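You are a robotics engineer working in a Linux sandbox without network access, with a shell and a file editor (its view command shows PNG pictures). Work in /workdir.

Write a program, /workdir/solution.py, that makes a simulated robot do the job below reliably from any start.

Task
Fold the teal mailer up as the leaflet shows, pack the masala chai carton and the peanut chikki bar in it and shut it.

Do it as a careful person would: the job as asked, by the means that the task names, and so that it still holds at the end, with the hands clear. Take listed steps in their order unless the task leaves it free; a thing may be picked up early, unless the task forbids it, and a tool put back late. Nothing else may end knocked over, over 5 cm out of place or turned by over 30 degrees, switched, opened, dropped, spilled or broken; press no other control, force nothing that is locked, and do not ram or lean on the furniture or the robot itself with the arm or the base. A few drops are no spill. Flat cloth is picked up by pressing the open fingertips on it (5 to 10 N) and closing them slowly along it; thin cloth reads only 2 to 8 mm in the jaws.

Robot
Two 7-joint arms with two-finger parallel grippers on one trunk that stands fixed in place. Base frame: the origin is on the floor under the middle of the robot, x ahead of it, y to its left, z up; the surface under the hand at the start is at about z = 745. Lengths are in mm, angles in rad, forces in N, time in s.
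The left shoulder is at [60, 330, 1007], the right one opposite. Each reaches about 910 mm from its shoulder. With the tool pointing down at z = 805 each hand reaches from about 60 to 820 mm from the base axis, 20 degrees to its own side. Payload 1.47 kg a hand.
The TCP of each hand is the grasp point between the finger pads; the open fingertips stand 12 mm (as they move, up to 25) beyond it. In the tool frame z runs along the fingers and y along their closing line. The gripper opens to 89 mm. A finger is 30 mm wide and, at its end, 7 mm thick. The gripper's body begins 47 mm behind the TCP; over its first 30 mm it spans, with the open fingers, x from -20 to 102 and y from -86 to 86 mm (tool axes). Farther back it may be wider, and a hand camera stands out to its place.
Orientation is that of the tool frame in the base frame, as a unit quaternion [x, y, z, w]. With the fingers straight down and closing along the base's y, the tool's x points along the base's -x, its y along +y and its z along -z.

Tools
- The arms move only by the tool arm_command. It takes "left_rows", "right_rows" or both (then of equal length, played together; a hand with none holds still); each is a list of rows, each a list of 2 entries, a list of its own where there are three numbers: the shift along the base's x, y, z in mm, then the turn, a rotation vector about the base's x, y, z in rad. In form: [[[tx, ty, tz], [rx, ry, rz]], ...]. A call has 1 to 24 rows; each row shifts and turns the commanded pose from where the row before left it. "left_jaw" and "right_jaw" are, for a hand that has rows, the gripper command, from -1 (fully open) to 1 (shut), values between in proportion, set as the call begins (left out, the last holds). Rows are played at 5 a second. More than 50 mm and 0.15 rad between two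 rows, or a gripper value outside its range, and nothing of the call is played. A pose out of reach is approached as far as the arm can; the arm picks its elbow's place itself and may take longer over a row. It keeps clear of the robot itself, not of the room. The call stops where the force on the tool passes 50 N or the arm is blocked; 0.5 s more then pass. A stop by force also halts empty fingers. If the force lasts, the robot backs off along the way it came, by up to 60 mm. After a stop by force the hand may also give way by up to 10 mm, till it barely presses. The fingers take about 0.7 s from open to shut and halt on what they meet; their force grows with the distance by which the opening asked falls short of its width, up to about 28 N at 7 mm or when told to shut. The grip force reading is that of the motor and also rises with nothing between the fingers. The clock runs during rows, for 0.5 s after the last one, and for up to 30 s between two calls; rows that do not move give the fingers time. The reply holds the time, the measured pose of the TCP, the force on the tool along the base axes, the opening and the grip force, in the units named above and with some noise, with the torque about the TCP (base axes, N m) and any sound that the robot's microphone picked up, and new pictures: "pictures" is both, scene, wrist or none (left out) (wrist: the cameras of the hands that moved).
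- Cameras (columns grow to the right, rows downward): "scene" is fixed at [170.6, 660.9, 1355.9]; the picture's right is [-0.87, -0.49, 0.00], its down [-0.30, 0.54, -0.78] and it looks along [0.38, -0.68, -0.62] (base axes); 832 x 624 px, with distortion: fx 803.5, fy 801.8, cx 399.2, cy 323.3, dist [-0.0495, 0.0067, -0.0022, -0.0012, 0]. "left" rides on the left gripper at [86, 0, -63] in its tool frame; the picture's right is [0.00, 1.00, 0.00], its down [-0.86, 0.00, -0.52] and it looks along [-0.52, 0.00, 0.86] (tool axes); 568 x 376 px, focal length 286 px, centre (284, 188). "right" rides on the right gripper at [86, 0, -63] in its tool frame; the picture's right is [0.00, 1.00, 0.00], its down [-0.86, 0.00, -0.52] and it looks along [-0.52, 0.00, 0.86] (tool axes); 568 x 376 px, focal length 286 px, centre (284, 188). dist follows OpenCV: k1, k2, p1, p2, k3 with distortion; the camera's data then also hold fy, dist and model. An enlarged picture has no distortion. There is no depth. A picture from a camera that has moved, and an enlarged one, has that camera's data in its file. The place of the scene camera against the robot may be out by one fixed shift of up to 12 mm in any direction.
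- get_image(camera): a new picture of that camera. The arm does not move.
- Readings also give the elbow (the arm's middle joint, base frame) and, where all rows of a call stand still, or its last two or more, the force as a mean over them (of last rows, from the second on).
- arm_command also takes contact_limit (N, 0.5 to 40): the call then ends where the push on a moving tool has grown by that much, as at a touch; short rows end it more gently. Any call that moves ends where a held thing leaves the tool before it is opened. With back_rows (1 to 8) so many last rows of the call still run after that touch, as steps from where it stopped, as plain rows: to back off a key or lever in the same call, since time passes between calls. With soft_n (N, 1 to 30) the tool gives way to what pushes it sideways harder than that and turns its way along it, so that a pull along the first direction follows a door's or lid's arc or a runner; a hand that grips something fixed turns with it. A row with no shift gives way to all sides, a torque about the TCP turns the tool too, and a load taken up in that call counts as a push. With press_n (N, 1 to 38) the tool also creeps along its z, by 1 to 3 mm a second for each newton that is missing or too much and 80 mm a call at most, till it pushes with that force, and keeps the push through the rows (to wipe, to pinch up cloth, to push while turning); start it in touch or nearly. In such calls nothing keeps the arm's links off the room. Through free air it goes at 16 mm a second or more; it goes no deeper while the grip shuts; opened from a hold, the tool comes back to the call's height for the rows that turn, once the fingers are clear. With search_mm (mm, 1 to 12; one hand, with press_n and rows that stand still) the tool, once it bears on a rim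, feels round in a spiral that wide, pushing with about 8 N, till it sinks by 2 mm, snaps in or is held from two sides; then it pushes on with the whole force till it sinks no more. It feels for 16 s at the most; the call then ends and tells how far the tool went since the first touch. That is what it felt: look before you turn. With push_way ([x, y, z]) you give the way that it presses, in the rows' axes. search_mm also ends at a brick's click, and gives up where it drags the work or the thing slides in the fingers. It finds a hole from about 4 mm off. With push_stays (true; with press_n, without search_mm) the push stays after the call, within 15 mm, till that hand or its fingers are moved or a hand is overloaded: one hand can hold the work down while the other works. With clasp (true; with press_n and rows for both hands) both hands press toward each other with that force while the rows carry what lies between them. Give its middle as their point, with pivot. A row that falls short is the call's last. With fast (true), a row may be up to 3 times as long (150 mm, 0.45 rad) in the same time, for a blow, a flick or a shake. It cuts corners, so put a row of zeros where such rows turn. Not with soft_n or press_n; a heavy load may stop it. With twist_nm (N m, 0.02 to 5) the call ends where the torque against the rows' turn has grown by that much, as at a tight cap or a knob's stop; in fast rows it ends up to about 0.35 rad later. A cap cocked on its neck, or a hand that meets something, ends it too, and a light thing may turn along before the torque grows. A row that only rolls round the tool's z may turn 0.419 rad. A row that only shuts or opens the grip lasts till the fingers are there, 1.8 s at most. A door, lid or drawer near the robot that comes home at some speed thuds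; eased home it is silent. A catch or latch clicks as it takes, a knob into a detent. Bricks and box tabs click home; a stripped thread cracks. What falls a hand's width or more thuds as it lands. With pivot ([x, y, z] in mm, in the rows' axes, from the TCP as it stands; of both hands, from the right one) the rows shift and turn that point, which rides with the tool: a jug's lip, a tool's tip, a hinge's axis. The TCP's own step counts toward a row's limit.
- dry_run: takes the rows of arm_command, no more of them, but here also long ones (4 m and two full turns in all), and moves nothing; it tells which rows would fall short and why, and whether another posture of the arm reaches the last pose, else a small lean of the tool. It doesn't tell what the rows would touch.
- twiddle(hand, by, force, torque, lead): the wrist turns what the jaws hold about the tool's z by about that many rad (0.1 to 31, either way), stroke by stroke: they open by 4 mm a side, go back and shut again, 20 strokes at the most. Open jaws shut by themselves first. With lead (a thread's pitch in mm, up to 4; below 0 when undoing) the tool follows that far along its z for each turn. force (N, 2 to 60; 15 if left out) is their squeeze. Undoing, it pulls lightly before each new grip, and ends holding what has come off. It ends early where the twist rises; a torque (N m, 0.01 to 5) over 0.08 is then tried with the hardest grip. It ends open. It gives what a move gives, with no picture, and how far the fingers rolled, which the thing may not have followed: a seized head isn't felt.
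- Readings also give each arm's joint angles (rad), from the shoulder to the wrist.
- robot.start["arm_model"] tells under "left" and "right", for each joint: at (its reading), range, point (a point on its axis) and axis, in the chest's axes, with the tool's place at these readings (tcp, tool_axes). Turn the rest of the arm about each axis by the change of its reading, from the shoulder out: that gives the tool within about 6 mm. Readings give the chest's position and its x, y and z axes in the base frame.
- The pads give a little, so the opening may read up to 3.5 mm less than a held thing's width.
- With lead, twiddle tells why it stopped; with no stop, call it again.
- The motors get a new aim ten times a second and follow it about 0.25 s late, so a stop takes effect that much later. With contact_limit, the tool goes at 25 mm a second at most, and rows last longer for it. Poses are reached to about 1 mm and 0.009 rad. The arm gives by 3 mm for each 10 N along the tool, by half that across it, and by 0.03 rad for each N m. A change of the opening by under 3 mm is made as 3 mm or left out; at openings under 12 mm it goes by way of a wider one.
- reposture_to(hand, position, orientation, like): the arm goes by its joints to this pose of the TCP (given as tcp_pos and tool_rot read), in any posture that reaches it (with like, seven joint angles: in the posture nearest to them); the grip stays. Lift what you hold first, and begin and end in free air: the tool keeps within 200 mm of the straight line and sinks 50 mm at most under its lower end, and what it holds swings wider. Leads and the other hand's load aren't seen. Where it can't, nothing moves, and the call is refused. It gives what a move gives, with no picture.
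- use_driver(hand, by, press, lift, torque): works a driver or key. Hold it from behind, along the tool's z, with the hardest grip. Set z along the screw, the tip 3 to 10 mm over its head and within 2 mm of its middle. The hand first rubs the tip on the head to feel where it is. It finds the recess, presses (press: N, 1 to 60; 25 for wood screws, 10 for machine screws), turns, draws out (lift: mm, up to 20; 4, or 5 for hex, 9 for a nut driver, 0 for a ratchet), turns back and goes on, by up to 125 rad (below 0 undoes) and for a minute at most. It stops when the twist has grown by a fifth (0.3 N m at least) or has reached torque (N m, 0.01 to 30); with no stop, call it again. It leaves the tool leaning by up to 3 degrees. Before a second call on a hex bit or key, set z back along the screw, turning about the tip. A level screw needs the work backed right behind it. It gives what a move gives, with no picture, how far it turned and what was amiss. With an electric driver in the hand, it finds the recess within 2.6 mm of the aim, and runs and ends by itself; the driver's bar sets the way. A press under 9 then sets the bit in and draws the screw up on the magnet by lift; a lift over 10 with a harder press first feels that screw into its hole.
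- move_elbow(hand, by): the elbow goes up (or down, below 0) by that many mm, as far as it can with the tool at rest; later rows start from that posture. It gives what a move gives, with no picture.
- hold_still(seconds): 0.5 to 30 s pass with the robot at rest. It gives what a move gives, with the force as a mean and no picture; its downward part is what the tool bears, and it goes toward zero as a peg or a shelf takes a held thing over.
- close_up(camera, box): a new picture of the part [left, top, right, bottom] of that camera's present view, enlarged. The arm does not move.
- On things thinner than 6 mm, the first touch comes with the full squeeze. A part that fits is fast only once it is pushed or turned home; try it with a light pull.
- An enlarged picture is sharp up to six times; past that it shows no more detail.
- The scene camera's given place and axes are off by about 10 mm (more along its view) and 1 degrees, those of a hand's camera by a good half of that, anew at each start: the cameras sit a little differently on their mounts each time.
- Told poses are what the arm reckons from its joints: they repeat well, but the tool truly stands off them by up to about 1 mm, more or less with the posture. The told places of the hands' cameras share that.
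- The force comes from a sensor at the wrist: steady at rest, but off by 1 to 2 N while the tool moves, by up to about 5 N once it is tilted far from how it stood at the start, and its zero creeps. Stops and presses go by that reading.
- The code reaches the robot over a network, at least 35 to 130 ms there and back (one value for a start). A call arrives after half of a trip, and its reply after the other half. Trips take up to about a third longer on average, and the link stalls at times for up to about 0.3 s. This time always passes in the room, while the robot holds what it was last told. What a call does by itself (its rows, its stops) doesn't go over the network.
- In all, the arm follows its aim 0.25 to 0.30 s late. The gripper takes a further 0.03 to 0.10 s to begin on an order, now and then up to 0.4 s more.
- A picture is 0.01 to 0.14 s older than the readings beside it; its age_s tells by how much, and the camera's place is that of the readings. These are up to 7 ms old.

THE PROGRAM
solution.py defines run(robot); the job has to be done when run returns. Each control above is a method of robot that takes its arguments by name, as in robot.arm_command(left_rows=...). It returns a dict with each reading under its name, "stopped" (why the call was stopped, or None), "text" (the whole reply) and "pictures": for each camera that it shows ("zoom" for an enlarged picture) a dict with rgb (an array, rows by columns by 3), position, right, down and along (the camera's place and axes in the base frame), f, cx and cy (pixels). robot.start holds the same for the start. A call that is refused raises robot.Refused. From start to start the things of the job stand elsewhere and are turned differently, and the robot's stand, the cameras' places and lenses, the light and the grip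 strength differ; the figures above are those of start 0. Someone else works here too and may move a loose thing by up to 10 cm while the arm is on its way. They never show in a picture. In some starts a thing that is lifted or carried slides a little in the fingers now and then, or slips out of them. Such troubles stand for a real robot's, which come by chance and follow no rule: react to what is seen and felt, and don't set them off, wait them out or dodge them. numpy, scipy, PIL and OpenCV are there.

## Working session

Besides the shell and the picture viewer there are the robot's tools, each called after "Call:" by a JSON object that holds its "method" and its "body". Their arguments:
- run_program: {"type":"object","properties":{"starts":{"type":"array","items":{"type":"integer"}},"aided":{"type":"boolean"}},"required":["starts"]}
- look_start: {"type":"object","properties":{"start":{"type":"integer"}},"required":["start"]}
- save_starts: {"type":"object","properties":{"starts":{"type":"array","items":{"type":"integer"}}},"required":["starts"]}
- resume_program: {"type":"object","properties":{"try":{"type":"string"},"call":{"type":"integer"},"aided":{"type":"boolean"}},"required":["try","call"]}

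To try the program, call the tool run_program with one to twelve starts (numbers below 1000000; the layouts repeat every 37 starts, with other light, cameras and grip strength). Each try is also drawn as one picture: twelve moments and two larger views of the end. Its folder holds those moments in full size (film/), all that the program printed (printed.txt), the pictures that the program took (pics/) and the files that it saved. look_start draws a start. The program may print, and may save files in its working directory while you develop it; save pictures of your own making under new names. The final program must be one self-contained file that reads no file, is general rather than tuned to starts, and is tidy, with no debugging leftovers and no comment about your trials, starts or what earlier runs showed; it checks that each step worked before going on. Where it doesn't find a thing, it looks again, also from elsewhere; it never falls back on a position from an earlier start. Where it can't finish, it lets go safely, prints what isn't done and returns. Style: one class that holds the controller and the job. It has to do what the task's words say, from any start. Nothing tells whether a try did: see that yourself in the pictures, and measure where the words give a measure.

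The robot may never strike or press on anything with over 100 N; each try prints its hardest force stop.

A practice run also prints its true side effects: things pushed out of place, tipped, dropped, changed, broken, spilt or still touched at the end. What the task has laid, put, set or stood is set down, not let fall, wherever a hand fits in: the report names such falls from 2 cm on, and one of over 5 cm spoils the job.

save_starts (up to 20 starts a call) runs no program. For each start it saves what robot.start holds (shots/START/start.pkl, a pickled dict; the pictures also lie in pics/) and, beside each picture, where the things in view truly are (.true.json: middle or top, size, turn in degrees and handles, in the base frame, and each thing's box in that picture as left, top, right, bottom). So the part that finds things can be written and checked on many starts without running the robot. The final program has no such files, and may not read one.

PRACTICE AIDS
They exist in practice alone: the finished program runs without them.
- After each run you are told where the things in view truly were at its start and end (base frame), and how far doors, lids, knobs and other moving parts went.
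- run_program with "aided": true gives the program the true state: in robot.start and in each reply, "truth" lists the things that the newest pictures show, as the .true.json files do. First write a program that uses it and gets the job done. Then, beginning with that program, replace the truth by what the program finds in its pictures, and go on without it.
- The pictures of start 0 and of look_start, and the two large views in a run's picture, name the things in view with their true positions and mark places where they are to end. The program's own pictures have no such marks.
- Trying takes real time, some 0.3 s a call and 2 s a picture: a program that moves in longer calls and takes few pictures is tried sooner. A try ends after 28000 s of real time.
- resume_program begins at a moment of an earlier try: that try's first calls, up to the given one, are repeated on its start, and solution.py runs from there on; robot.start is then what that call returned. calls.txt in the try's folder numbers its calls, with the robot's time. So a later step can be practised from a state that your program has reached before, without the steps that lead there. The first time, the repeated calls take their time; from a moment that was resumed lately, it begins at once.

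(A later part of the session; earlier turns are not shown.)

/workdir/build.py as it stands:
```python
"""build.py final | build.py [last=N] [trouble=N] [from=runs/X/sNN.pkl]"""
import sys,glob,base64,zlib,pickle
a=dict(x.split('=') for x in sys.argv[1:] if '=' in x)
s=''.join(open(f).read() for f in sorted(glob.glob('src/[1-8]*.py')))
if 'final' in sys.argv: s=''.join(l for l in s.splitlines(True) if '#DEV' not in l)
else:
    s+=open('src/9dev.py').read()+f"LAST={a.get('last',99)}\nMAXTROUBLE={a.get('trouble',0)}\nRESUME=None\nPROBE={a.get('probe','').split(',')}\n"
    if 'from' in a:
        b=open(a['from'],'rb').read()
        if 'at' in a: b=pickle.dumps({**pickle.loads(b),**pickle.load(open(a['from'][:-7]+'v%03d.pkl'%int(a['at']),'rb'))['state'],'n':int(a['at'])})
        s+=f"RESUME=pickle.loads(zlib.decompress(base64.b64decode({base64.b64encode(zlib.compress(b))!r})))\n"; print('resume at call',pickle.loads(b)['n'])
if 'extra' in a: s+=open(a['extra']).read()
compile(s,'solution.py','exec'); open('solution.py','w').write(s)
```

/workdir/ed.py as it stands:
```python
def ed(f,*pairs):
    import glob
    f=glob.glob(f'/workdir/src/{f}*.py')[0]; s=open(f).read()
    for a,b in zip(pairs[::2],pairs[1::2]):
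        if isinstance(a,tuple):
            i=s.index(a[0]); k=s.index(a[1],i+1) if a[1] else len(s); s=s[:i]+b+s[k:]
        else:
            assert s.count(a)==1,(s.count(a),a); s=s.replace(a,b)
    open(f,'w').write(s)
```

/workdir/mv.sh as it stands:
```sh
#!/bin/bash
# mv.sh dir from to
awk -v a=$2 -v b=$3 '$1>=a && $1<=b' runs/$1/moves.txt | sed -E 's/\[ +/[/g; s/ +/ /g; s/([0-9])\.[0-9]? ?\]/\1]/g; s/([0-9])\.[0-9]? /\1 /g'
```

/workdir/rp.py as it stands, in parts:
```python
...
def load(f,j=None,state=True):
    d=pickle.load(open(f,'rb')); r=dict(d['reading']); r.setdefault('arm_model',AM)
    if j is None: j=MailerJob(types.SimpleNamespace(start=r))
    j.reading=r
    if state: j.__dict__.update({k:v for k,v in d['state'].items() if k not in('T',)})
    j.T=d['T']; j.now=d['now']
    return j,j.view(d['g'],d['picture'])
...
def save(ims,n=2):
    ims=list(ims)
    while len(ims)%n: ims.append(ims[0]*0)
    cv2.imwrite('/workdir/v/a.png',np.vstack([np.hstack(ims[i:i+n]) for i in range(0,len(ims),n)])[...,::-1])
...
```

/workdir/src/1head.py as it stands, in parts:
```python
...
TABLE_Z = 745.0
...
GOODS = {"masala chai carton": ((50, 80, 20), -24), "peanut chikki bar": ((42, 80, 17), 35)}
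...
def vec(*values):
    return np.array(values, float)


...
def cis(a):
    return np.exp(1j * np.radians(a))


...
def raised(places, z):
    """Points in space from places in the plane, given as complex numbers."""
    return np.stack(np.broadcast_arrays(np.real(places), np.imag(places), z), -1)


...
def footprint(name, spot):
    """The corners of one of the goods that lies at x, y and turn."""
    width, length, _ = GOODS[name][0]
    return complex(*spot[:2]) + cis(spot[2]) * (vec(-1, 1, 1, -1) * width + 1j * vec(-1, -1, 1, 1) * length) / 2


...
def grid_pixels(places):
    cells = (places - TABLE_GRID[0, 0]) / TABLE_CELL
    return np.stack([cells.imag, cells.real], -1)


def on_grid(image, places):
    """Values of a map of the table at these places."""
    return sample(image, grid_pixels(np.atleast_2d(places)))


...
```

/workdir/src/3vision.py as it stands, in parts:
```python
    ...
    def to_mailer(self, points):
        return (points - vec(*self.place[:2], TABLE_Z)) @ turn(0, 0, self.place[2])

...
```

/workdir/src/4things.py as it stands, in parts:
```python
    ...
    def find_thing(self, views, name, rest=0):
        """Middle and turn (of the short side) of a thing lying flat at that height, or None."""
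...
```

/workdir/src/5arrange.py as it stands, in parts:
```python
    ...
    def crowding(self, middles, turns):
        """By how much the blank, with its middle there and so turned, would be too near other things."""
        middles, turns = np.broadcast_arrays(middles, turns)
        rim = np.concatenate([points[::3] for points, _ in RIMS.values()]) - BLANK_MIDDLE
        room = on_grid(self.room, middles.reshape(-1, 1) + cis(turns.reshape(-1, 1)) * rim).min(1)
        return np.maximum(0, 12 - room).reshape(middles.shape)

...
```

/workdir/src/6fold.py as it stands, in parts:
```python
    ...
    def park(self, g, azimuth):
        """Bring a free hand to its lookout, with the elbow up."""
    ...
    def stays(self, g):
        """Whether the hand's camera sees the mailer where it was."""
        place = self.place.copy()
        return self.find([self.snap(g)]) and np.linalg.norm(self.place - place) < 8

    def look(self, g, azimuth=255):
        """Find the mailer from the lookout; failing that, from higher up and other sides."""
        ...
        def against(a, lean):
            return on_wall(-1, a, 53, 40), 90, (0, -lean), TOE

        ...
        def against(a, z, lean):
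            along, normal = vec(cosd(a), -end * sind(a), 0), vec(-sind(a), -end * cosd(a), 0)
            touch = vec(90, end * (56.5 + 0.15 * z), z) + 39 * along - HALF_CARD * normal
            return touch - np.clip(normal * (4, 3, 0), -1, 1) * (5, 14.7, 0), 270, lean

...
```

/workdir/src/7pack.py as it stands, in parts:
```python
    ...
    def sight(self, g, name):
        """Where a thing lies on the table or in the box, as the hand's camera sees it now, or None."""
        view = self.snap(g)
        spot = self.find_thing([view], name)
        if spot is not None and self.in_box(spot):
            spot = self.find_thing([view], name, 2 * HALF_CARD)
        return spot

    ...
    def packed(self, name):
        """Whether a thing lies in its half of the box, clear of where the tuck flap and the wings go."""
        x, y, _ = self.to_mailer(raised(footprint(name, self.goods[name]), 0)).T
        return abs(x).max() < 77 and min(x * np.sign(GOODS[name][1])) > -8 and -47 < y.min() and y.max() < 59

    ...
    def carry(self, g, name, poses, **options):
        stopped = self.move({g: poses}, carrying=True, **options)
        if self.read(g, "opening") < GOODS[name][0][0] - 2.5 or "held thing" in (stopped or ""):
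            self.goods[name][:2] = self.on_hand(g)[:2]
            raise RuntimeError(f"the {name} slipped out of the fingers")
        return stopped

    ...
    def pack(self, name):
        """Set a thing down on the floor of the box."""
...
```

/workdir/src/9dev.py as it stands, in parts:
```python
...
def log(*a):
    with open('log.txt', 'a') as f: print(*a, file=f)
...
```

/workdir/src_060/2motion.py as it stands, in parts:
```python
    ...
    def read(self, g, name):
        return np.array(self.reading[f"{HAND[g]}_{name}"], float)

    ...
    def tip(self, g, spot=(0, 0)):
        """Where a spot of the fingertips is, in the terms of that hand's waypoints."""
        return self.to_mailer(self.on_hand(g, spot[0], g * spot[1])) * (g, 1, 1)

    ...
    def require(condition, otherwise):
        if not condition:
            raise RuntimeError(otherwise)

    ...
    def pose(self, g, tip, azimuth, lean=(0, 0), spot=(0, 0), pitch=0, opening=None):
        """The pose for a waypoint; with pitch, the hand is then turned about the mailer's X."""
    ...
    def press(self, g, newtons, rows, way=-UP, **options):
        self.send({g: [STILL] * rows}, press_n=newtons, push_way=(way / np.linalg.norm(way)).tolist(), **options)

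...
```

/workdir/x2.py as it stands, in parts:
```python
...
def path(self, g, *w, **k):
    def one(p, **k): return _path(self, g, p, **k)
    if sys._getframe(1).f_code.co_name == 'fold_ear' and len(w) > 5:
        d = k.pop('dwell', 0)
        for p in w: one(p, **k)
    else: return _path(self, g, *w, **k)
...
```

View /workdir/runs/065_start27/pics/103_scene.png

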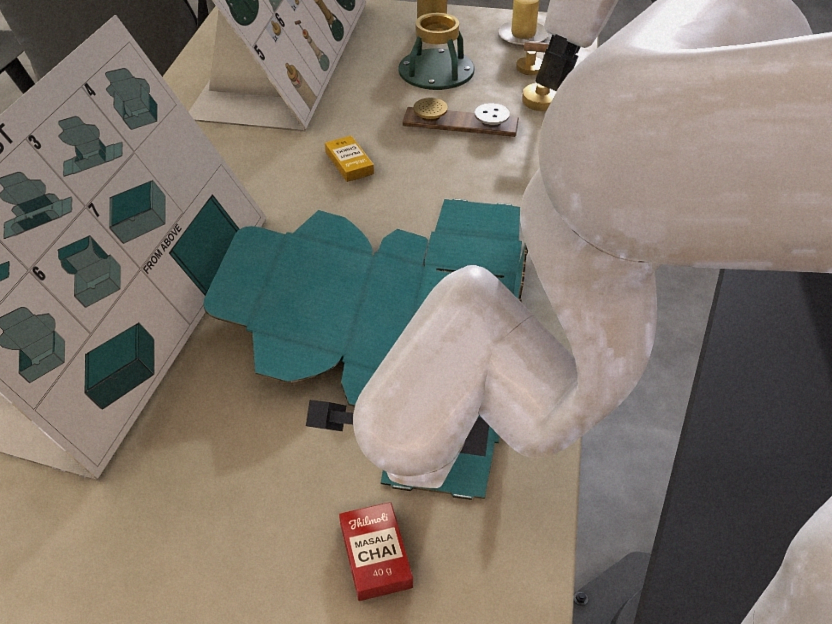

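```bash
cd /workdir && cat runs/067_start27/log.txt | cut -c1-170; ./mv.sh 067_start27 60 140 | cut -c1-170; grep -i -E "moved|trouble|slid|slip" runs/065_start27/printed.txt runs/065_start27/calls.txt | head
```

```text
STEP 3 creasing the back wall call 66 t 103.9
  probe 67 ('release', 836) 0 F=84.1 lfe=-10.7
  probe 71 ('hold', 797) 0 F=84.0 lfe=-10.7
  probe 75 ('hold', 799) 0 F=84.0 lfe=-10.7
 look 79 r ok 0.99 [0.3 0.3 0.1] [372.9  10.7 -76.6] err [-0.3  0.2 -0.4  0. ] F=88/84 B=0/0
  probe 80 ('pinch', 820) 0 F=84.0 rfe=-10.7 lfe=-10.7
  probe 84 ('pinch', 823) 0 F=89.7 rfe=-10.7 lfe=-10.7
  probe 88 ('crease_back', 881) 58 F=75.3 B=57.9 rfe=-10.7 lO=4.1
  probe 92 ('crease_back', 881) 58 F=75.2 B=57.9 rfe=-10.7 lO=4.0
  probe 96 ('crease_back', 882) 30 F=81.4 B=30.1 rfe=-10.7 lfe=-10.7 lO=4.7
  probe 100 ('release', 836) 30 F=81.6 B=29.6 rfe=-10.7 lfe=-10.7
  probe 104 ('crease_back', 885) 30 F=81.6 B=29.6 rfe=-10.7 lfe=-10.7
  probe 108 ('crease_back', 887) 5 F=88.5 B=25.8 rfe=-10.7 lfe=-10.7
  probe 112 ('crease_back', 888) 0 F=89.7 B=25.7 rfe=-10.7 lfe=-10.7
  probe 116 ('hold', 797) 0 F=90.0 B=25.1 rfe=-10.7 lfe=-10.7
  probe 120 ('hold', 799) 0 F=89.9 B=25.1 rfe=-10.7 lfe=-10.7
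  probe 124 ('release', 830) 0 F=84.1 B=25.1 rfe=-10.7 lfe=-10.7
  probe 128 ('release', 831) 0 F=84.1 rfe=-10.7 lfe=-10.7
 look 134 r ok 0.96 [0.2 0.3 0.1] [429.   -9.7 -76.9] err [-0.6  0.1 -0.1  0. ] F=88/84 B=25/25
STEP 4 folding up the back wall call 134 t 145.3
67 105 release 836 r[144 89 234] F[-0 -0 -0] w0 l[90 85 77] F[-1 0 0] w0.0
71 107 hold 797 r[144 89 234] F[-0 -0 0] w0 l[68 85 3] F[-6 -2 16] w0.0
75 109 hold 799 r[144 89 234] F[-0 -0 0] w0 l[68 85 3] F[-7 -3 25] w0.0
80 114 pinch 820 r[45 -59 23] F[-0 -1 0] w40 l[74 81 3] F[-7 -3 25] w0.0
84 116 pinch 823 r[44 -56 23] F[-0 -1 0] w2 l[74 81 3] F[-6 -3 25] w0.0
88 122 crease_back 881 r[47 13 113] F[4 -4 -1] w3 l[73 82 4] F[-4 -2 26] w0.0
92 124 crease_back 881 r[47 13 113] F[4 -4 -1] w3 l[73 82 4] F[-4 -2 26] w0.0
96 125 crease_back 882 r[46 -33 78] F[2 -1 -0] w2 l[73 82 3] F[-4 -1 24] w0.0
100 127 release 836 r[44 -33 78] F[0 -1 0] w2 l[95 81 77] F[-1 0 -0] w0.0
104 129 crease_back 885 r[45 -33 78] F[-0 -1 0] w2 l[207 36 106] F[-1 0 -0] w0.0
108 132 crease_back 887 r[45 -54 32] F[-0 -1 0] w2 l[238 -13 106] F[-1 0 -0] w0.0
112 133 crease_back 888 r[44 -56 23] F[0 -0 0] w2 l[238 -13 106] F[-1 0 -0] w0.0
116 135 hold 797 r[46 -55 23] F[2 -0 -0] w2 l[161 7 3] F[-7 -3 17] w0.0
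120 137 hold 799 r[46 -56 23] F[2 -0 -0] w2 l[161 7 3] F[-8 -6 34] w0.0
124 139 release 830 r[45 -56 23] F[-0 -1 0] w30 l[161 7 3] F[-8 -5 34] w0.0
128 140 release 831 r[82 -58 87] F[0 -1 0] w30 l[161 7 3] F[-9 -6 35] w0.0
132 143 park 743 r[137 -67 234] F[-0 0 -0] w0 l[161 7 3] F[-8 -6 34] w0.0
133 145 repose 329 r[136 -66 235] F[-0 -0 -0] w0 l[161 7 3] F[-8 -6 35] w0.0
runs/065_start27/printed.txt:Trouble in creasing the back wall: the back wall did not rise.
```

```bash
cd /workdir && cat > solution.py <<'E'
def run(robot):
    r = robot.get_image(camera='scene')
    robot.close_up(camera='scene', box=[130,180,430,405])
    print([(t['name'], t.get('now'), t.get('tilt')) for t in r['truth'] if t['name'] in ('teal mailer','teal mailer back wall','teal mailer lid','teal mailer tuck flap')])
    print([t for t in r['truth'] if t['name']=='leaflet'])
E
```

```text
(no output)
```

Call:
{"method": "resume_program", "body": {"try": "065_start27", "call": 75, "aided": true}}

```text
start 27: the program ran to its end; ended at 124 s after 2 calls; force stops 0; side effects: gift box front is still touched; picture: runs/068_start27/film.png
truly, at the start (base frame, mm): teal mailer middle [482.0, 11.0, 746.0], turned 58.0 degrees; masala chai carton middle [401.0, 319.0, 755.0], turned -142.0 degrees; teal mailer inside top [478.0, 13.0, 748.0], turned 58.0 degrees; peanut chikki bar middle [687.0, -219.0, 753.0], turned 49.0 degrees; teal mailer right inner wall middle [583.0, 176.0, 746.0], turned to 0.0 degrees (shut 90.0, open 0.0); teal mailer right wall top middle [565.0, 147.0, 746.0], turned to 0.0 degrees (shut 90.0, open 0.0); teal mailer right back ear middle [468.0, 154.0, 746.0], turned to 0.0 degrees (shut 90.0, open 0.0); teal mailer right outer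 wall middle [547.0, 117.0, 746.0], turned to -0.0 degrees (shut 90.0, open 0.0); gram flour dough middle [571.0, -671.0, 781.0], turned 13.0 degrees; teal mailer right lid wing middle [388.0, 192.0, 746.0], turned to 0.0 degrees (shut 90.0, open 0.0); teal mailer right front ear middle [616.0, 63.0, 746.0], turned to -0.0 degrees (shut 90.0, open 0.0); press piston middle [528.0, -569.0, 760.0], turned 13.0 degrees; press cap middle [483.0, -481.0, 793.0], turned 13.0 degrees; dough saucer middle [571.0, -671.0, 749.0], turned 13.0 degrees; teal mailer back wall middle [406.0, 57.0, 746.0], turned to -0.0 degrees (shut 90.0, open 0.0); leaflet middle [802.0, 156.0, 878.0], turned -84.0 degrees
truly, at the end (base frame, mm): teal mailer middle [430.0, 18.0, 747.0], turned -77.0 degrees; masala chai carton middle [401.0, 319.0, 755.0], turned -142.0 degrees; teal mailer inside top [434.0, 19.0, 749.0], turned -77.0 degrees; peanut chikki bar middle [687.0, -219.0, 753.0], turned 49.0 degrees; teal mailer right front ear middle [397.0, -108.0, 778.0], turned to -10.7 degrees (shut 90.0, open 0.0); teal mailer front wall middle [375.0, 5.0, 779.0], turned to 89.3 degrees (shut 90.0, open 0.0); teal mailer right outer wall middle [459.0, -104.0, 748.0], turned to 0.8 degrees (shut 90.0, open 0.0); teal mailer right wall top middle [467.0, -138.0, 748.0], turned to 0.2 degrees (shut 90.0, open 0.0); teal mailer left inner wall middle [385.0, 207.0, 748.0], turned to 0.0 degrees (shut 90.0, open 0.0); teal mailer right inner wall middle [475.0, -171.0, 749.0], turned to 0.1 degrees (shut 90.0, open 0.0); teal mailer right back ear middle [541.0, -74.0, 749.0], turned to 0.2 degrees (shut 90.0, open 0.0); teal mailer back wall middle [516.0, 38.0, 749.0], turned to 4.3 degrees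 (shut 90.0, open 0.0); teal mailer left outer wall middle [401.0, 139.0, 748.0], turned to 0.6 degrees (shut 90.0, open 0.0); teal mailer left back ear middle [488.0, 150.0, 749.0], turned to 0.2 degrees (shut 90.0, open 0.0); teal mailer right lid wing middle [624.0, -44.0, 750.0], turned to 0.2 degrees (shut 90.0, open 0.0); teal mailer lid middle [600.0, 58.0, 750.0], turned to -4.2 degrees (shut 90.0, open 0.0)
truly, parts that move: teal mailer right inner wall turns from 90 (shut) to 0 (open) degrees: 0 at the start, 0 to 0.1 on the way, 0.1 at the end; teal mailer right wall top turns from 90 (shut) to 0 (open) degrees: 0 at the start, 0 to 0.3 on the way, 0.2 at the end; teal mailer right back ear turns from 90 (shut) to 0 (open) degrees: 0 at the start, 0 to 0.2 on the way, 0.2 at the end; teal mailer right outer wall turns from 90 (shut) to 0 (open) degrees: -0 at the start, -0 to 0.9 on the way, 0.8 at the end; teal mailer right lid wing turns from 90 (shut) to 0 (open) degrees: 0 at the start, 0 to 0.2 on the way, 0.2 at the end; teal mailer right front ear turns from 90 (shut) to 0 (open) degrees: -0 at the start, -10.7 to -0 on the way, -10.7 at the end; teal mailer back wall turns from 90 (shut) to 0 (open) degrees: -0 at the start, -0 to 58.5 on the way, 4.3 at the end; teal mailer left back ear turns from 90 (shut) to 0 (open) degrees: 0.1 at the start, -1.3 to 0.2 on the way, 0.2 at the end
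[('teal mailer', None, 1), ('teal mailer back wall', 4.3, None)]
[]
```

```bash
cd /workdir && ls runs/068_start27/pics | tail -5
```

```text
098_scene.json
098_scene.png
099_zoom.json
099_zoom.png
```

View /workdir/runs/068_start27/pics/099_zoom.png

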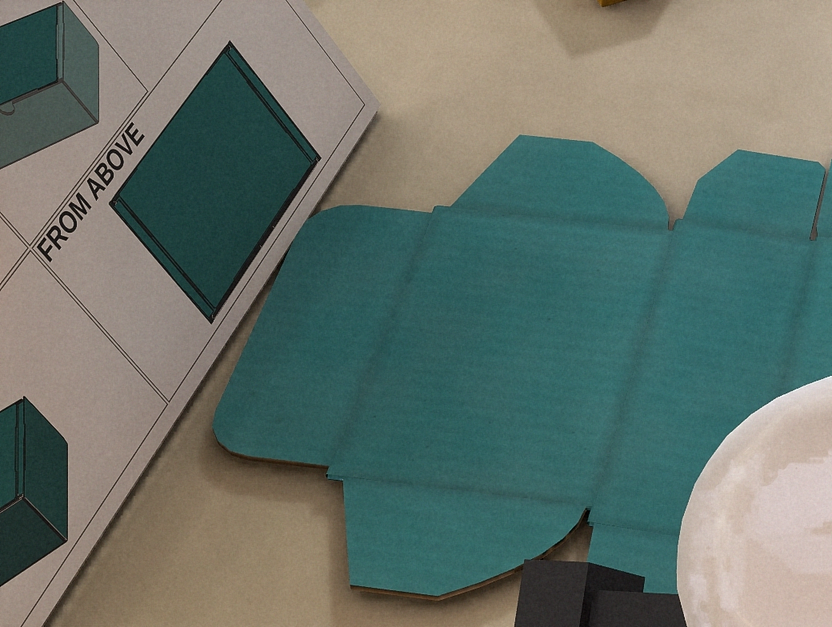

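```bash
cd /workdir && cat rp.py | head -30; cat > t12.py <<'E'
from rp import *
import glob
ims=[]
for d in sorted(glob.glob('runs/065_*')):
    s=pickle.load(open(d+'/s01.pkl','rb')); L=s['T'].get('leaflet'); print(d,L and {k:L[k] for k in L if k in('centre','size','yaw')})
    room=s['room']; im=np.dstack([np.clip(room*6+60*(room>0),0,255)]*3).astype(np.uint8)
    if L:
        c=complex(*L['centre'][:2]); w,l=L['size'][:2]
        cs=c+cis(L['yaw'])*(vec(-1,1,1,-1)*w+1j*vec(-1,-1,1,1)*l)/2
        cv2.polylines(im,[np.int32(grid_pixels(cs))],True,(255,0,0))
        print(on_grid(room,np.linspace(cs[0],cs[1],12)).round())
    ims.append(im[::-1,::-1][60:,50:550].copy())
save(ims,3)
E
python3 build.py >/dev/null; python3 t12.py
```

```text
"""replay helpers"""
import glob,pickle,types,sys,time
import numpy as np, cv2
np.set_printoptions(precision=1,suppress=True,linewidth=200)
exec(''.join(open(f).read() for f in sorted(glob.glob('/workdir/src/[1-8]*.py'))))
AM=pickle.load(open('/workdir/shots/0/start.pkl','rb'))['arm_model']
def load(f,j=None,state=True):
    d=pickle.load(open(f,'rb')); r=dict(d['reading']); r.setdefault('arm_model',AM)
    if j is None: j=MailerJob(types.SimpleNamespace(start=r))
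    j.reading=r
    if state: j.__dict__.update({k:v for k,v in d['state'].items() if k not in('T',)})
    j.T=d['T']; j.now=d['now']
    return j,j.view(d['g'],d['picture'])
def draw(j,v,k=1.5):
    im=cv2.resize(np.uint8(v['rgb']*(0.5+0.5*v['clear'][...,None])),None,fx=k,fy=k)
    for c in j.folded(CORNERS):
        p=(j.project(v,c[len(c)//2:])+.5)*k-.5
        cv2.polylines(im,[np.int32(p*8)],True,(255,0,255),1,cv2.LINE_AA,3)
    return im
def save(ims,n=2):
    ims=list(ims)
    while len(ims)%n: ims.append(ims[0]*0)
    cv2.imwrite('/workdir/v/a.png',np.vstack([np.hstack(ims[i:i+n]) for i in range(0,len(ims),n)])[...,::-1])
def survey(d):
    j=None;V=[]
    for f in sorted(glob.glob(d+'/v*.pkl'))[:10]:
        j,v=load(f,j,False); V.append(v)
    j.search(V[:8],range(0,360,4)); j.fit(V[:8],True); j.fit(V,True)
    for n in GOODS: j.goods[n]=j.find_thing(V,n)
    j.map_table(V); return j,V
runs/065_start14 None
runs/065_start21 None
runs/065_start27 {'centre': [802.0, 156.0, 878.0], 'size': [420.0, 193.0, 265.0], 'yaw': -84.0}
[[20.  9.  5.  9. 13.  6.  7.  8. 14. 12.  6.  6.]]
runs/065_start3 {'centre': [821.0, 333.0, 878.0], 'size': [420.0, 193.0, 265.0], 'yaw': -76.0}
[[ 9.  2.  2. 10.  9.  2.  3.  4.  5.  3.  4.  6.]]
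runs/065_start5 None
runs/065_start6 None
```

View /workdir/v/a.png

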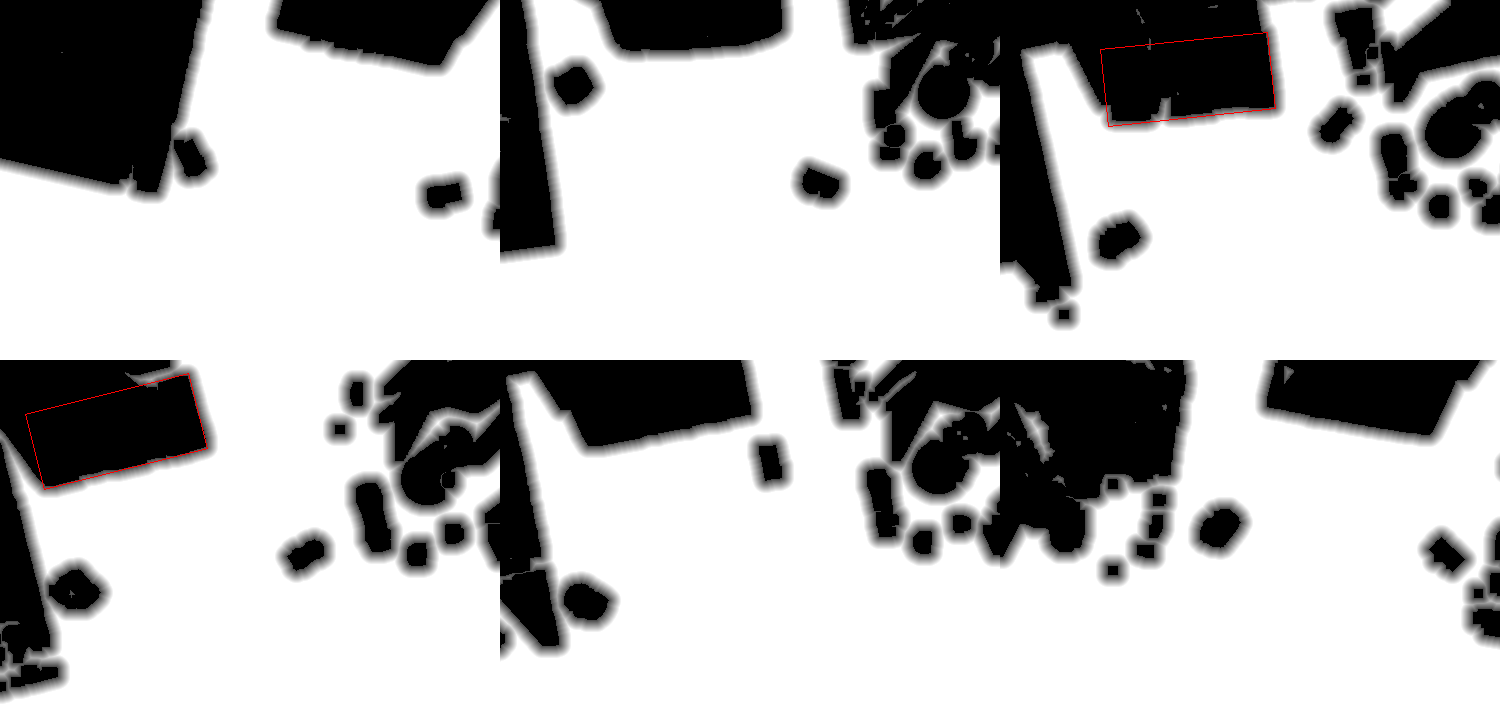

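```bash
cd /workdir && for d in runs/065_*; do echo $d; grep -E "click|limit" $d/log.txt | cut -c1-160; done; for n in $(grep click runs/065_start3/log.txt | grep '!' | awk '{print $2}'); do ./mv.sh 065_start3 $((n-7)) $((n+7)) | cut -c1-120; echo; done;  ./mv.sh 065_start27 199 212 | cut -c1-120
```

```text
runs/065_start14
   ! 154 ['heard: click, click']
   ! 185 ['heard: click, click']
runs/065_start21
   ! 145 ['heard: click, click']
   ! 203 ['heard: click, click']
runs/065_start27
   ! 205 ['heard: click, click']
   ! 236 ['heard: click, click']
runs/065_start3
   ! 152 ['heard: click, click']
   ! 183 ['heard: click, click']
   ! 186 ['stopped in row 3 (left hand): the force on the tool passed its limit at 60 N (the readings are from after the stop); the commanded pose is now the me
TROUBLE 186 the arm was stopped (stopped in row 3 (left hand): the force on the tool passed its limit at 60 N (the readings are from after the stop); the comman
TROUBLE 221 the tabs did not click in
TROUBLE 255 the tabs did not click in
TROUBLE 289 the tabs did not click in
runs/065_start5
   ! 153 ['heard: click, click']
   ! 186 ['heard: click, click']
runs/065_start6
   ! 152 ['heard: click, click']
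   ! 185 ['heard: click, click']
145 293 lock_side 1007 r[76 -3 28] F[-1 0 2] w36 l[45 -57 24] F[0 -0 -1] w2.9
146 295 lock_side 1007 r[79 -3 16] F[-1 0 1] w30 l[45 -57 24] F[0 -0 -1] w2.9
147 296 lock_side 1007 r[78 -3 8] F[-0 0 1] w30 l[45 -57 24] F[0 -0 -0] w2.9
148 298 lock_side 1007 r[84 -3 9] F[-2 0 2] w21 l[44 -56 24] F[2 -1 -0] w3.2
149 301 lock_side 1007 r[89 -3 9] F[-1 0 3] w9 l[44 -57 24] F[1 -0 -1] w3.2
150 302 lock_side 1011 r[90 -3 8] F[-0 0 0] w16 l[45 -56 24] F[-0 -0 -0] w2.9
151 304 lock_side 1012 r[89 21 25] F[-0 0 0] w16 l[45 -56 24] F[0 -0 -0] w2.9
152 306 lock_side 1013 r[88 20 17] F[0 0 6] w16 l[45 -56 24] F[-0 0 -1] w2.9
153 307 lock_side 1014 r[88 20 17] F[0 -1 6] w9 l[45 -56 24] F[-0 0 -2] w3.2
154 309 lock_side 1015 r[87 21 16] F[2 -3 12] w16 l[45 -56 24] F[-1 1 -2] w3.2
155 312 lock_side 1016 r[85 21 14] F[8 -7 34] w16 l[46 -56 23] F[-3 2 -3] w3.2
156 312 lock_side 1017 r[86 21 15] F[0 3 15] w16 l[45 -56 24] F[-2 1 -1] w3.2
157 314 lock_side 1018 r[103 -15 92] F[-0 0 0] w26 l[44 -57 24] F[-0 0 -0] w3.2
158 315 park 743 r[137 -66 235] F[0 0 0] w0 l[44 -57 23] F[-0 -0 -0] w2.9
159 318 repose 329 r[137 -66 235] F[-0 -0 0] w0 l[44 -57 23] F[-0 -0 -0] w3.2

176 348 lock_side 1007 r[44 -56 23] F[-0 0 -0] w2 l[76 -2 28] F[0 0 1] w37.6
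177 349 lock_side 1007 r[44 -56 23] F[-1 0 -0] w2 l[80 -2 16] F[1 -0 0] w32.0
178 351 lock_side 1007 r[44 -56 23] F[-0 -0 -0] w2 l[80 -2 8] F[0 0 0] w32.0
179 353 lock_side 1007 r[43 -56 23] F[-3 0 -1] w3 l[85 -2 9] F[2 -0 3] w22.0
180 355 lock_side 1007 r[44 -56 23] F[-2 0 -1] w3 l[90 -2 10] F[1 -0 2] w9.2
181 357 lock_side 1011 r[45 -56 23] F[0 0 0] w2 l[90 -2 8] F[-0 0 -0] w16.0
182 359 lock_side 1012 r[45 -56 23] F[-0 0 0] w3 l[90 22 25] F[-0 -0 -0] w16.0
183 360 lock_side 1013 r[45 -56 23] F[0 0 0] w2 l[89 21 17] F[-0 -2 7] w16.0
184 362 lock_side 1014 r[44 -56 23] F[-0 0 -0] w2 l[89 21 17] F[-0 -1 2] w9.5
185 364 lock_side 1015 r[44 -56 23] F[-0 1 -0] w2 l[89 21 16] F[-0 -4 14] w16.4
186 365 lock_side 1016 r[45 -55 23] F[-1 0 -0] w2 l[88 20 14] F[-0 -2 13] w16.4
188 367 let_go 1258 r[45 -55 23] F[-1 0 0] w2 l[88 19 14] F[0 0 2] w28.4
189 369 let_go 1260 r[45 -55 23] F[0 0 0] w2 l[90 -29 112] F[-0 0 -0] w28.4
190 371 release 830 r[45 -55 23] F[-0 0 0] w30 l[90 -29 111] F[-0 0 -0] w28.4

199 375 lock_side 1007 r[79 -4 16] F[-1 -1 1] w32 l[45 -57 23] F[0 0 -0] w2.8
200 376 lock_side 1007 r[79 -4 8] F[-1 -0 1] w32 l[45 -57 23] F[-0 -0 -0] w2.8
201 378 lock_side 1007 r[84 -3 9] F[-2 -1 2] w23 l[44 -56 23] F[1 0 -0] w2.8
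202 381 lock_side 1007 r[89 -4 9] F[-2 -0 3] w9 l[45 -57 23] F[0 -0 -0] w2.8
203 382 lock_side 1011 r[90 -4 7] F[-0 -0 0] w16 l[45 -57 23] F[-1 0 -0] w2.8
204 384 lock_side 1012 r[88 20 25] F[-0 -0 -0] w16 l[45 -57 23] F[-1 0 -0] w2.8
205 386 lock_side 1013 r[87 20 18] F[0 -2 7] w16 l[45 -57 23] F[-1 0 -0] w2.8
206 387 lock_side 1014 r[88 20 17] F[2 -3 10] w9 l[46 -57 22] F[-3 -0 -0] w3.1
207 389 lock_side 1015 r[87 20 17] F[0 -3 10] w15 l[45 -57 22] F[-2 0 -1] w3.1
208 391 lock_side 1016 r[86 20 14] F[5 -9 35] w15 l[46 -56 22] F[-3 1 -3] w3.1
209 392 lock_side 1017 r[87 20 16] F[0 2 10] w15 l[45 -57 22] F[-1 0 -1] w2.8
210 394 lock_side 1018 r[103 -14 96] F[-0 -0 0] w25 l[45 -57 23] F[-1 0 -0] w2.8
211 396 park 743 r[136 -66 235] F[-0 -0 0] w0 l[45 -57 22] F[-1 0 -0] w2.8
212 398 repose 329 r[136 -67 234] F[-0 -0 1] w0 l[45 -57 23] F[-1 0 -0] w2.8
```

```bash
cd /workdir && cp -r src src_068 && python3 - <<'E'
from ed import ed
ed('2','''if self.aim_unsure[g] and np.linalg.norm(self.read(g, "wrist_force")) < 1.2:''','''if self.aim_unsure[g] and (np.linalg.norm(self.read(g, "wrist_force")) < 2 or self.tip(g)[2] > 72):''')
ed('1','self.clicks = 0\n','self.clicks = 0  # heard in the present step\n')
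ed('8','self.in_work = folds\n','self.in_work, self.clicks = folds, 0\n')
ed('5','def crowding(self, middles, turns):','def crowding(self, middles, turns, margin=20):','np.maximum(0, 12 - room)','np.maximum(0, margin - room)',
 'self.place[2]) for part in (0.5, 1))','self.place[2], 32) for part in (0.5, 1))')
ed('6','''        if self.holds.get(-g) != "pinch":
            self.park(g, 255)''','''        if self.clicks > 1 and self.folds["outer", g] > 80:
            return
        if self.holds.get(-g) != "pinch":
            self.park(g, 255)''',
'''        clicks = self.clicks
''','''        self.clicks = 0
''',
'''        self.press(g, 36, 10)
''','''        for newtons in (20, 28, 36, 36):
            if self.clicks < 2:
                self.press(g, newtons, 5)
''','self.clicks > clicks and','self.clicks and',
'''((121, 25, 22), 270, (50, -15)),
                     ((114, 16, 20), 270, (46, -12)), ((97, 8, 15), 270, (33, -10)),
                     against(115, 12, (20, -8)),''','''((121, 24, 22), 270, (50, -16)),
                     ((114, 13, 20), 270, (46, -14)), ((97, 3, 15), 270, (36, -12)), ((91, 2, 14), 270, (21, -10)),
                     against(115, 12, (15, -8)),''')
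ed('7',('        for _ in range(12):','    def pack('),'''        for _ in range(12):
            if not self.stays(-g):
                self.carry(g, name, [np.r_[self.aim[g][:2], TABLE_Z + 270, self.aim[g][3:]]])
                self.carry(g, name, [self.pose(g, (150, -25, 250), 270)])
                self.look(-g)
                poses = [self.pose(g, tip, 270) for tip in [(x, -25, 250), (x, -25, 110), (x, -2, height)]]
            if not poses:
                return
            self.carry(g, name, [poses.pop(0)])
        raise RuntimeError("the box does not stand still")

''')
E
python3 build.py from=runs/065_start21/s05.pkl at=79 last=5; grep -A6 "STEP 5" runs/065_start21/log.txt | cut -c1-200; ./mv.sh 065_start21 79 85 | cut -c1-150
```

```text
resume at call 79
STEP 5 folding in the left back ear call 72 t 129.1
 look 76 r ok 0.81 [0.5 0.6 0.1] [507.3  99.3 276.3] err [-0.6  1.8  0.7  0. ] F=87/83 B=89/nan lbe=-5/-18
 look 79 l ok 0.82 [0.4 0.3 0.2] [509.1  99.9 276.6] err [-0.3 -1.1  0.4  0. ] F=88/81 B=90/88 lbe=-9/-18
 look 86 l ok 0.67 [0.3 0.5 0.2] [515.8  97.4 273.5] err [ 1.4 -0.9  0.5  0. ] F=88/81 B=75/72 lbe=91/84
STEP 6 folding in the left front ear call 86 t 157.7
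 look 87 l ok 0.72 [0.3 0.4 0.2] [515.6  97.1 273.4] err [ 1.  -0.7  0.6  0. ] F=86/81 B=73/72 lfe=-11/-12 lbe=91/84
 look 94 l ok 0.73 [0.3 0.5 0.2] [515.7  96.9 273.5] err [ 0.8 -0.8  0.5  0. ] F=87/79 B=71/72 lfe=93/91 lbe=91/84
80 143 fold_ear 935 r[25 -12 9] F[1 -4 31] w0 l[130 100 30] F[0 -0 0] w0.0
81 148 fold_ear 937 r[28 -9 8] F[3 -1 30] w0 l[56 30 9] F[-1 -2 0] w0.0
82 152 fold_ear 937 r[28 -9 8] F[3 -1 30] w0 l[56 30 9] F[-0 -1 -0] w0.0
83 154 fold_ear 938 r[28 -9 8] F[3 -1 30] w0 l[149 -5 86] F[0 -0 -0] w0.0
84 155 park 743 r[28 -9 8] F[3 -1 30] w0 l[136 -66 235] F[0 -0 -0] w0.0
85 157 repose 329 r[28 -9 8] F[3 -0 30] w0 l[137 -67 234] F[0 0 0] w0.0
```

Call:
{"method": "resume_program", "body": {"try": "065_start21", "call": 79, "aided": true}}

```text
start 21: the program ran to its end; ended at 158 s after 8 calls; force stops 0; side effects: gift box is still touched; picture: runs/069_start21/film.png
truly, at the start (base frame, mm): teal mailer middle [548.0, 174.0, 746.0], turned -65.0 degrees; masala chai carton middle [781.0, 437.0, 755.0], turned -151.0 degrees; teal mailer inside top [552.0, 176.0, 748.0], turned -65.0 degrees; peanut chikki bar middle [543.0, -177.0, 753.0], turned 159.0 degrees; teal mailer left inner wall middle [467.0, 351.0, 746.0], turned to 0.0 degrees (shut 90.0, open 0.0); teal mailer left wall top middle [482.0, 319.0, 746.0], turned to 0.0 degrees (shut 90.0, open 0.0); teal mailer left outer wall middle [496.0, 288.0, 746.0], turned to -0.0 degrees (shut 90.0, open 0.0); teal mailer left front ear middle [422.0, 243.0, 746.0], turned to -0.0 degrees (shut 90.0, open 0.0); teal mailer left back ear middle [579.0, 315.0, 746.0], turned to 0.0 degrees (shut 90.0, open 0.0); teal mailer right front ear middle [517.0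, 33.0, 746.0], turned to -0.0 degrees (shut 90.0, open 0.0); teal mailer left lid wing middle [663.0, 342.0, 746.0], turned to 0.0 degrees (shut 90.0, open 0.0); teal mailer front wall middle [468.0, 138.0, 746.0], turned to 0.0 degrees (shut 90.0, open 0.0); teal mailer back wall middle [628.0, 211.0, 746.0], turned to -0.0 degrees (shut 90.0, open 0.0); teal mailer right wall top middle [615.0, 29.0, 746.0], turned to 0.0 degrees (shut 90.0, open 0.0); teal mailer right inner wall middle [629.0, -3.0, 746.0], turned to 0.0 degrees (shut 90.0, open 0.0); teal mailer right outer wall middle [600.0, 60.0, 746.0], turned to -0.0 degrees (shut 90.0, open 0.0)
truly, at the end (base frame, mm): teal mailer middle [505.0, 100.0, 746.0], turned -81.0 degrees; masala chai carton middle [781.0, 437.0, 755.0], turned -151.0 degrees; teal mailer inside top [509.0, 101.0, 748.0], turned -81.0 degrees; peanut chikki bar middle [543.0, -177.0, 753.0], turned 159.0 degrees; teal mailer front wall middle [445.0, 90.0, 777.0], turned to 80.7 degrees (shut 90.0, open 0.0); teal mailer back wall middle [568.0, 110.0, 777.0], turned to 77.4 degrees (shut 90.0, open 0.0); teal mailer right outer wall middle [525.0, -24.0, 747.0], turned to 0.0 degrees (shut 90.0, open 0.0); teal mailer right front ear middle [458.0, -24.0, 775.0], turned to -11.8 degrees (shut 90.0, open 0.0); teal mailer right back ear middle [593.0, -1.0, 774.0], turned to -17.8 degrees (shut 90.0, open 0.0); teal mailer right wall top middle [531.0, -58.0, 747.0], turned to -0.1 degrees (shut 90.0, open 0.0); teal mailer lid middle [586.0, 113.0, 862.0], turned to 0.6 degrees (shut 90.0, open 0.0); teal mailer left back ear middle [530.0, 191.0, 781.0], turned to 98.8 degrees (shut 90.0, open 0.0); teal mailer right lid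 wing middle [603.0, 9.0, 862.0], turned to 0.3 degrees (shut 90.0, open 0.0); teal mailer left front ear middle [422.0, 202.0, 775.0], turned to -11.8 degrees (shut 90.0, open 0.0); teal mailer right inner wall middle [536.0, -92.0, 747.0], turned to 0.2 degrees (shut 90.0, open 0.0); teal mailer left outer wall middle [486.0, 223.0, 747.0], turned to 0.0 degrees (shut 90.0, open 0.0)
truly, parts that move: teal mailer left inner wall turns from 90 (shut) to 0 (open) degrees: 0 at the start, 0 to 0.2 on the way, 0.1 at the end; teal mailer left wall top turns from 90 (shut) to 0 (open) degrees: 0 at the start, 0 to 0.3 on the way, 0.3 at the end; teal mailer left outer wall turns from 90 (shut) to 0 (open) degrees: -0 at the start, -0 to -0 on the way, 0 at the end; teal mailer left front ear turns from 90 (shut) to 0 (open) degrees: -0 at the start, -11.8 to -0 on the way, -11.8 at the end; teal mailer left back ear turns from 90 (shut) to 0 (open) degrees: 0 at the start, -17.8 to 172 on the way, 98.8 at the end; teal mailer right front ear turns from 90 (shut) to 0 (open) degrees: -0 at the start, -11.8 to -0 on the way, -11.8 at the end; teal mailer left lid wing turns from 90 (shut) to 0 (open) degrees: 0 at the start, -0.5 to 1 on the way, -0.5 at the end; teal mailer front wall turns from 90 (shut) to 0 (open) degrees: 0 at the start, 0 to 81.1 on the way, 80.7 at the end
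stopped at step 6
```

```bash
cd /workdir && python3 - <<'E'
from ed import ed
ed('6','against(163, 9, (10, -8))]','against(160, 9, (10, -9))]')
ed('7','def packed(self, name):\n        """Whether a thing lies in','def packed(self, name, spot):\n        """Whether a thing at that spot lies in','raised(footprint(name, self.goods[name]), 0)','raised(footprint(name, spot), 0)',
'if not self.packed(name):','if not self.packed(name, self.goods[name]):',
'''        self.require(self.packed(name), f"the {name} lies askew")
''','''        self.require(self.packed(name, self.goods[name]), f"the {name} lies askew")

    def check_contents(self, g):
        """Look into the box before it is shut, and pack anew what does not lie there."""
        self.park(-g, 255)
        self.look(g)
        self.path(g, ((10, -10, 160), 270), ((10, 12, 130), 270))
        seen = {name: self.sight(g, name) for name in GOODS}
        self.path(g, ((120, -40, 150), 270))
        for name, spot in seen.items():
            if spot is None or not self.packed(name, spot):
                self.pack(name)

''')
ed('8','''        yield "folding the tuck flap"''','''        yield "checking the contents", [], self.check_contents, g
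        yield "folding the tuck flap"''')
E
python3 - <<'E'
from rp import *
import re
for d in sorted(glob.glob('runs/065_*')):
    n=[int(l.split()[1]) for l in open(d+'/log.txt') if l.startswith(' sight')]
    if not n: continue
    j,v=load(f'{d}/v{n[-1]:03d}.pkl')
    for name in GOODS:
        s=j.find_thing([v],name,2.8); print(d,name,s,j.fits[0],j.T[name]['centre'],j.packed(name,s),j.to_mailer(vec(*s[:2],0))[:2])
E
```

```text
runs/065_start14 masala chai carton [518.3 -96.8  83.3] [0.18, 518.0, -97.0, 83.0] [516.0, -97.0, 758.0] True [-26.2   0.9]
runs/065_start14 peanut chikki bar [ 514.7 -155.3   83.8] [0.35, 515.0, -155.0, 84.0] [514.0, -156.0, 756.0] True [32.2  4.3]
runs/065_start21 masala chai carton [532.2  44.1  87.2] [0.31, 532.0, 44.0, 87.0] [531.0, 45.0, 758.0] True [-28.8  -0.8]
runs/065_start21 peanut chikki bar [527.2 -22.   86.7] [0.37, 527.0, -22.0, 87.0] [527.0, -22.0, 756.0] True [37.5 -2.6]
runs/065_start27 masala chai carton [432.2  41.3 102.6] [0.32, 432.0, 41.0, 103.0] [429.0, 41.0, 758.0] True [-23.6   2.6]
runs/065_start27 peanut chikki bar [442.6 -17.2 100.6] [0.35, 443.0, -17.0, 101.0] [441.0, -17.0, 756.0] True [35.9  1.6]
runs/065_start5 masala chai carton [460.1  33.   96.2] [0.38, 460.0, 33.0, 96.0] [459.0, 33.0, 758.0] True [-22.1  -2.5]
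runs/065_start5 peanut chikki bar [469.8 -23.3  94.9] [0.36, 470.0, -23.0, 95.0] [469.0, -23.0, 756.0] True [34.8  1.3]
runs/065_start6 masala chai carton [ 454.4 -116.9   87. ] [0.37, 454.0, -117.0, 87.0] [453.0, -116.0, 758.0] True [-27.4  -1.9]
runs/065_start6 peanut chikki bar [ 454.2 -178.7   88.4] [0.36, 454.0, -179.0, 88.0] [454.0, -178.0, 756.0] True [34.4  0.8]
```

```bash
cd /workdir && python3 build.py trouble=3
```

```text
(no output)
```

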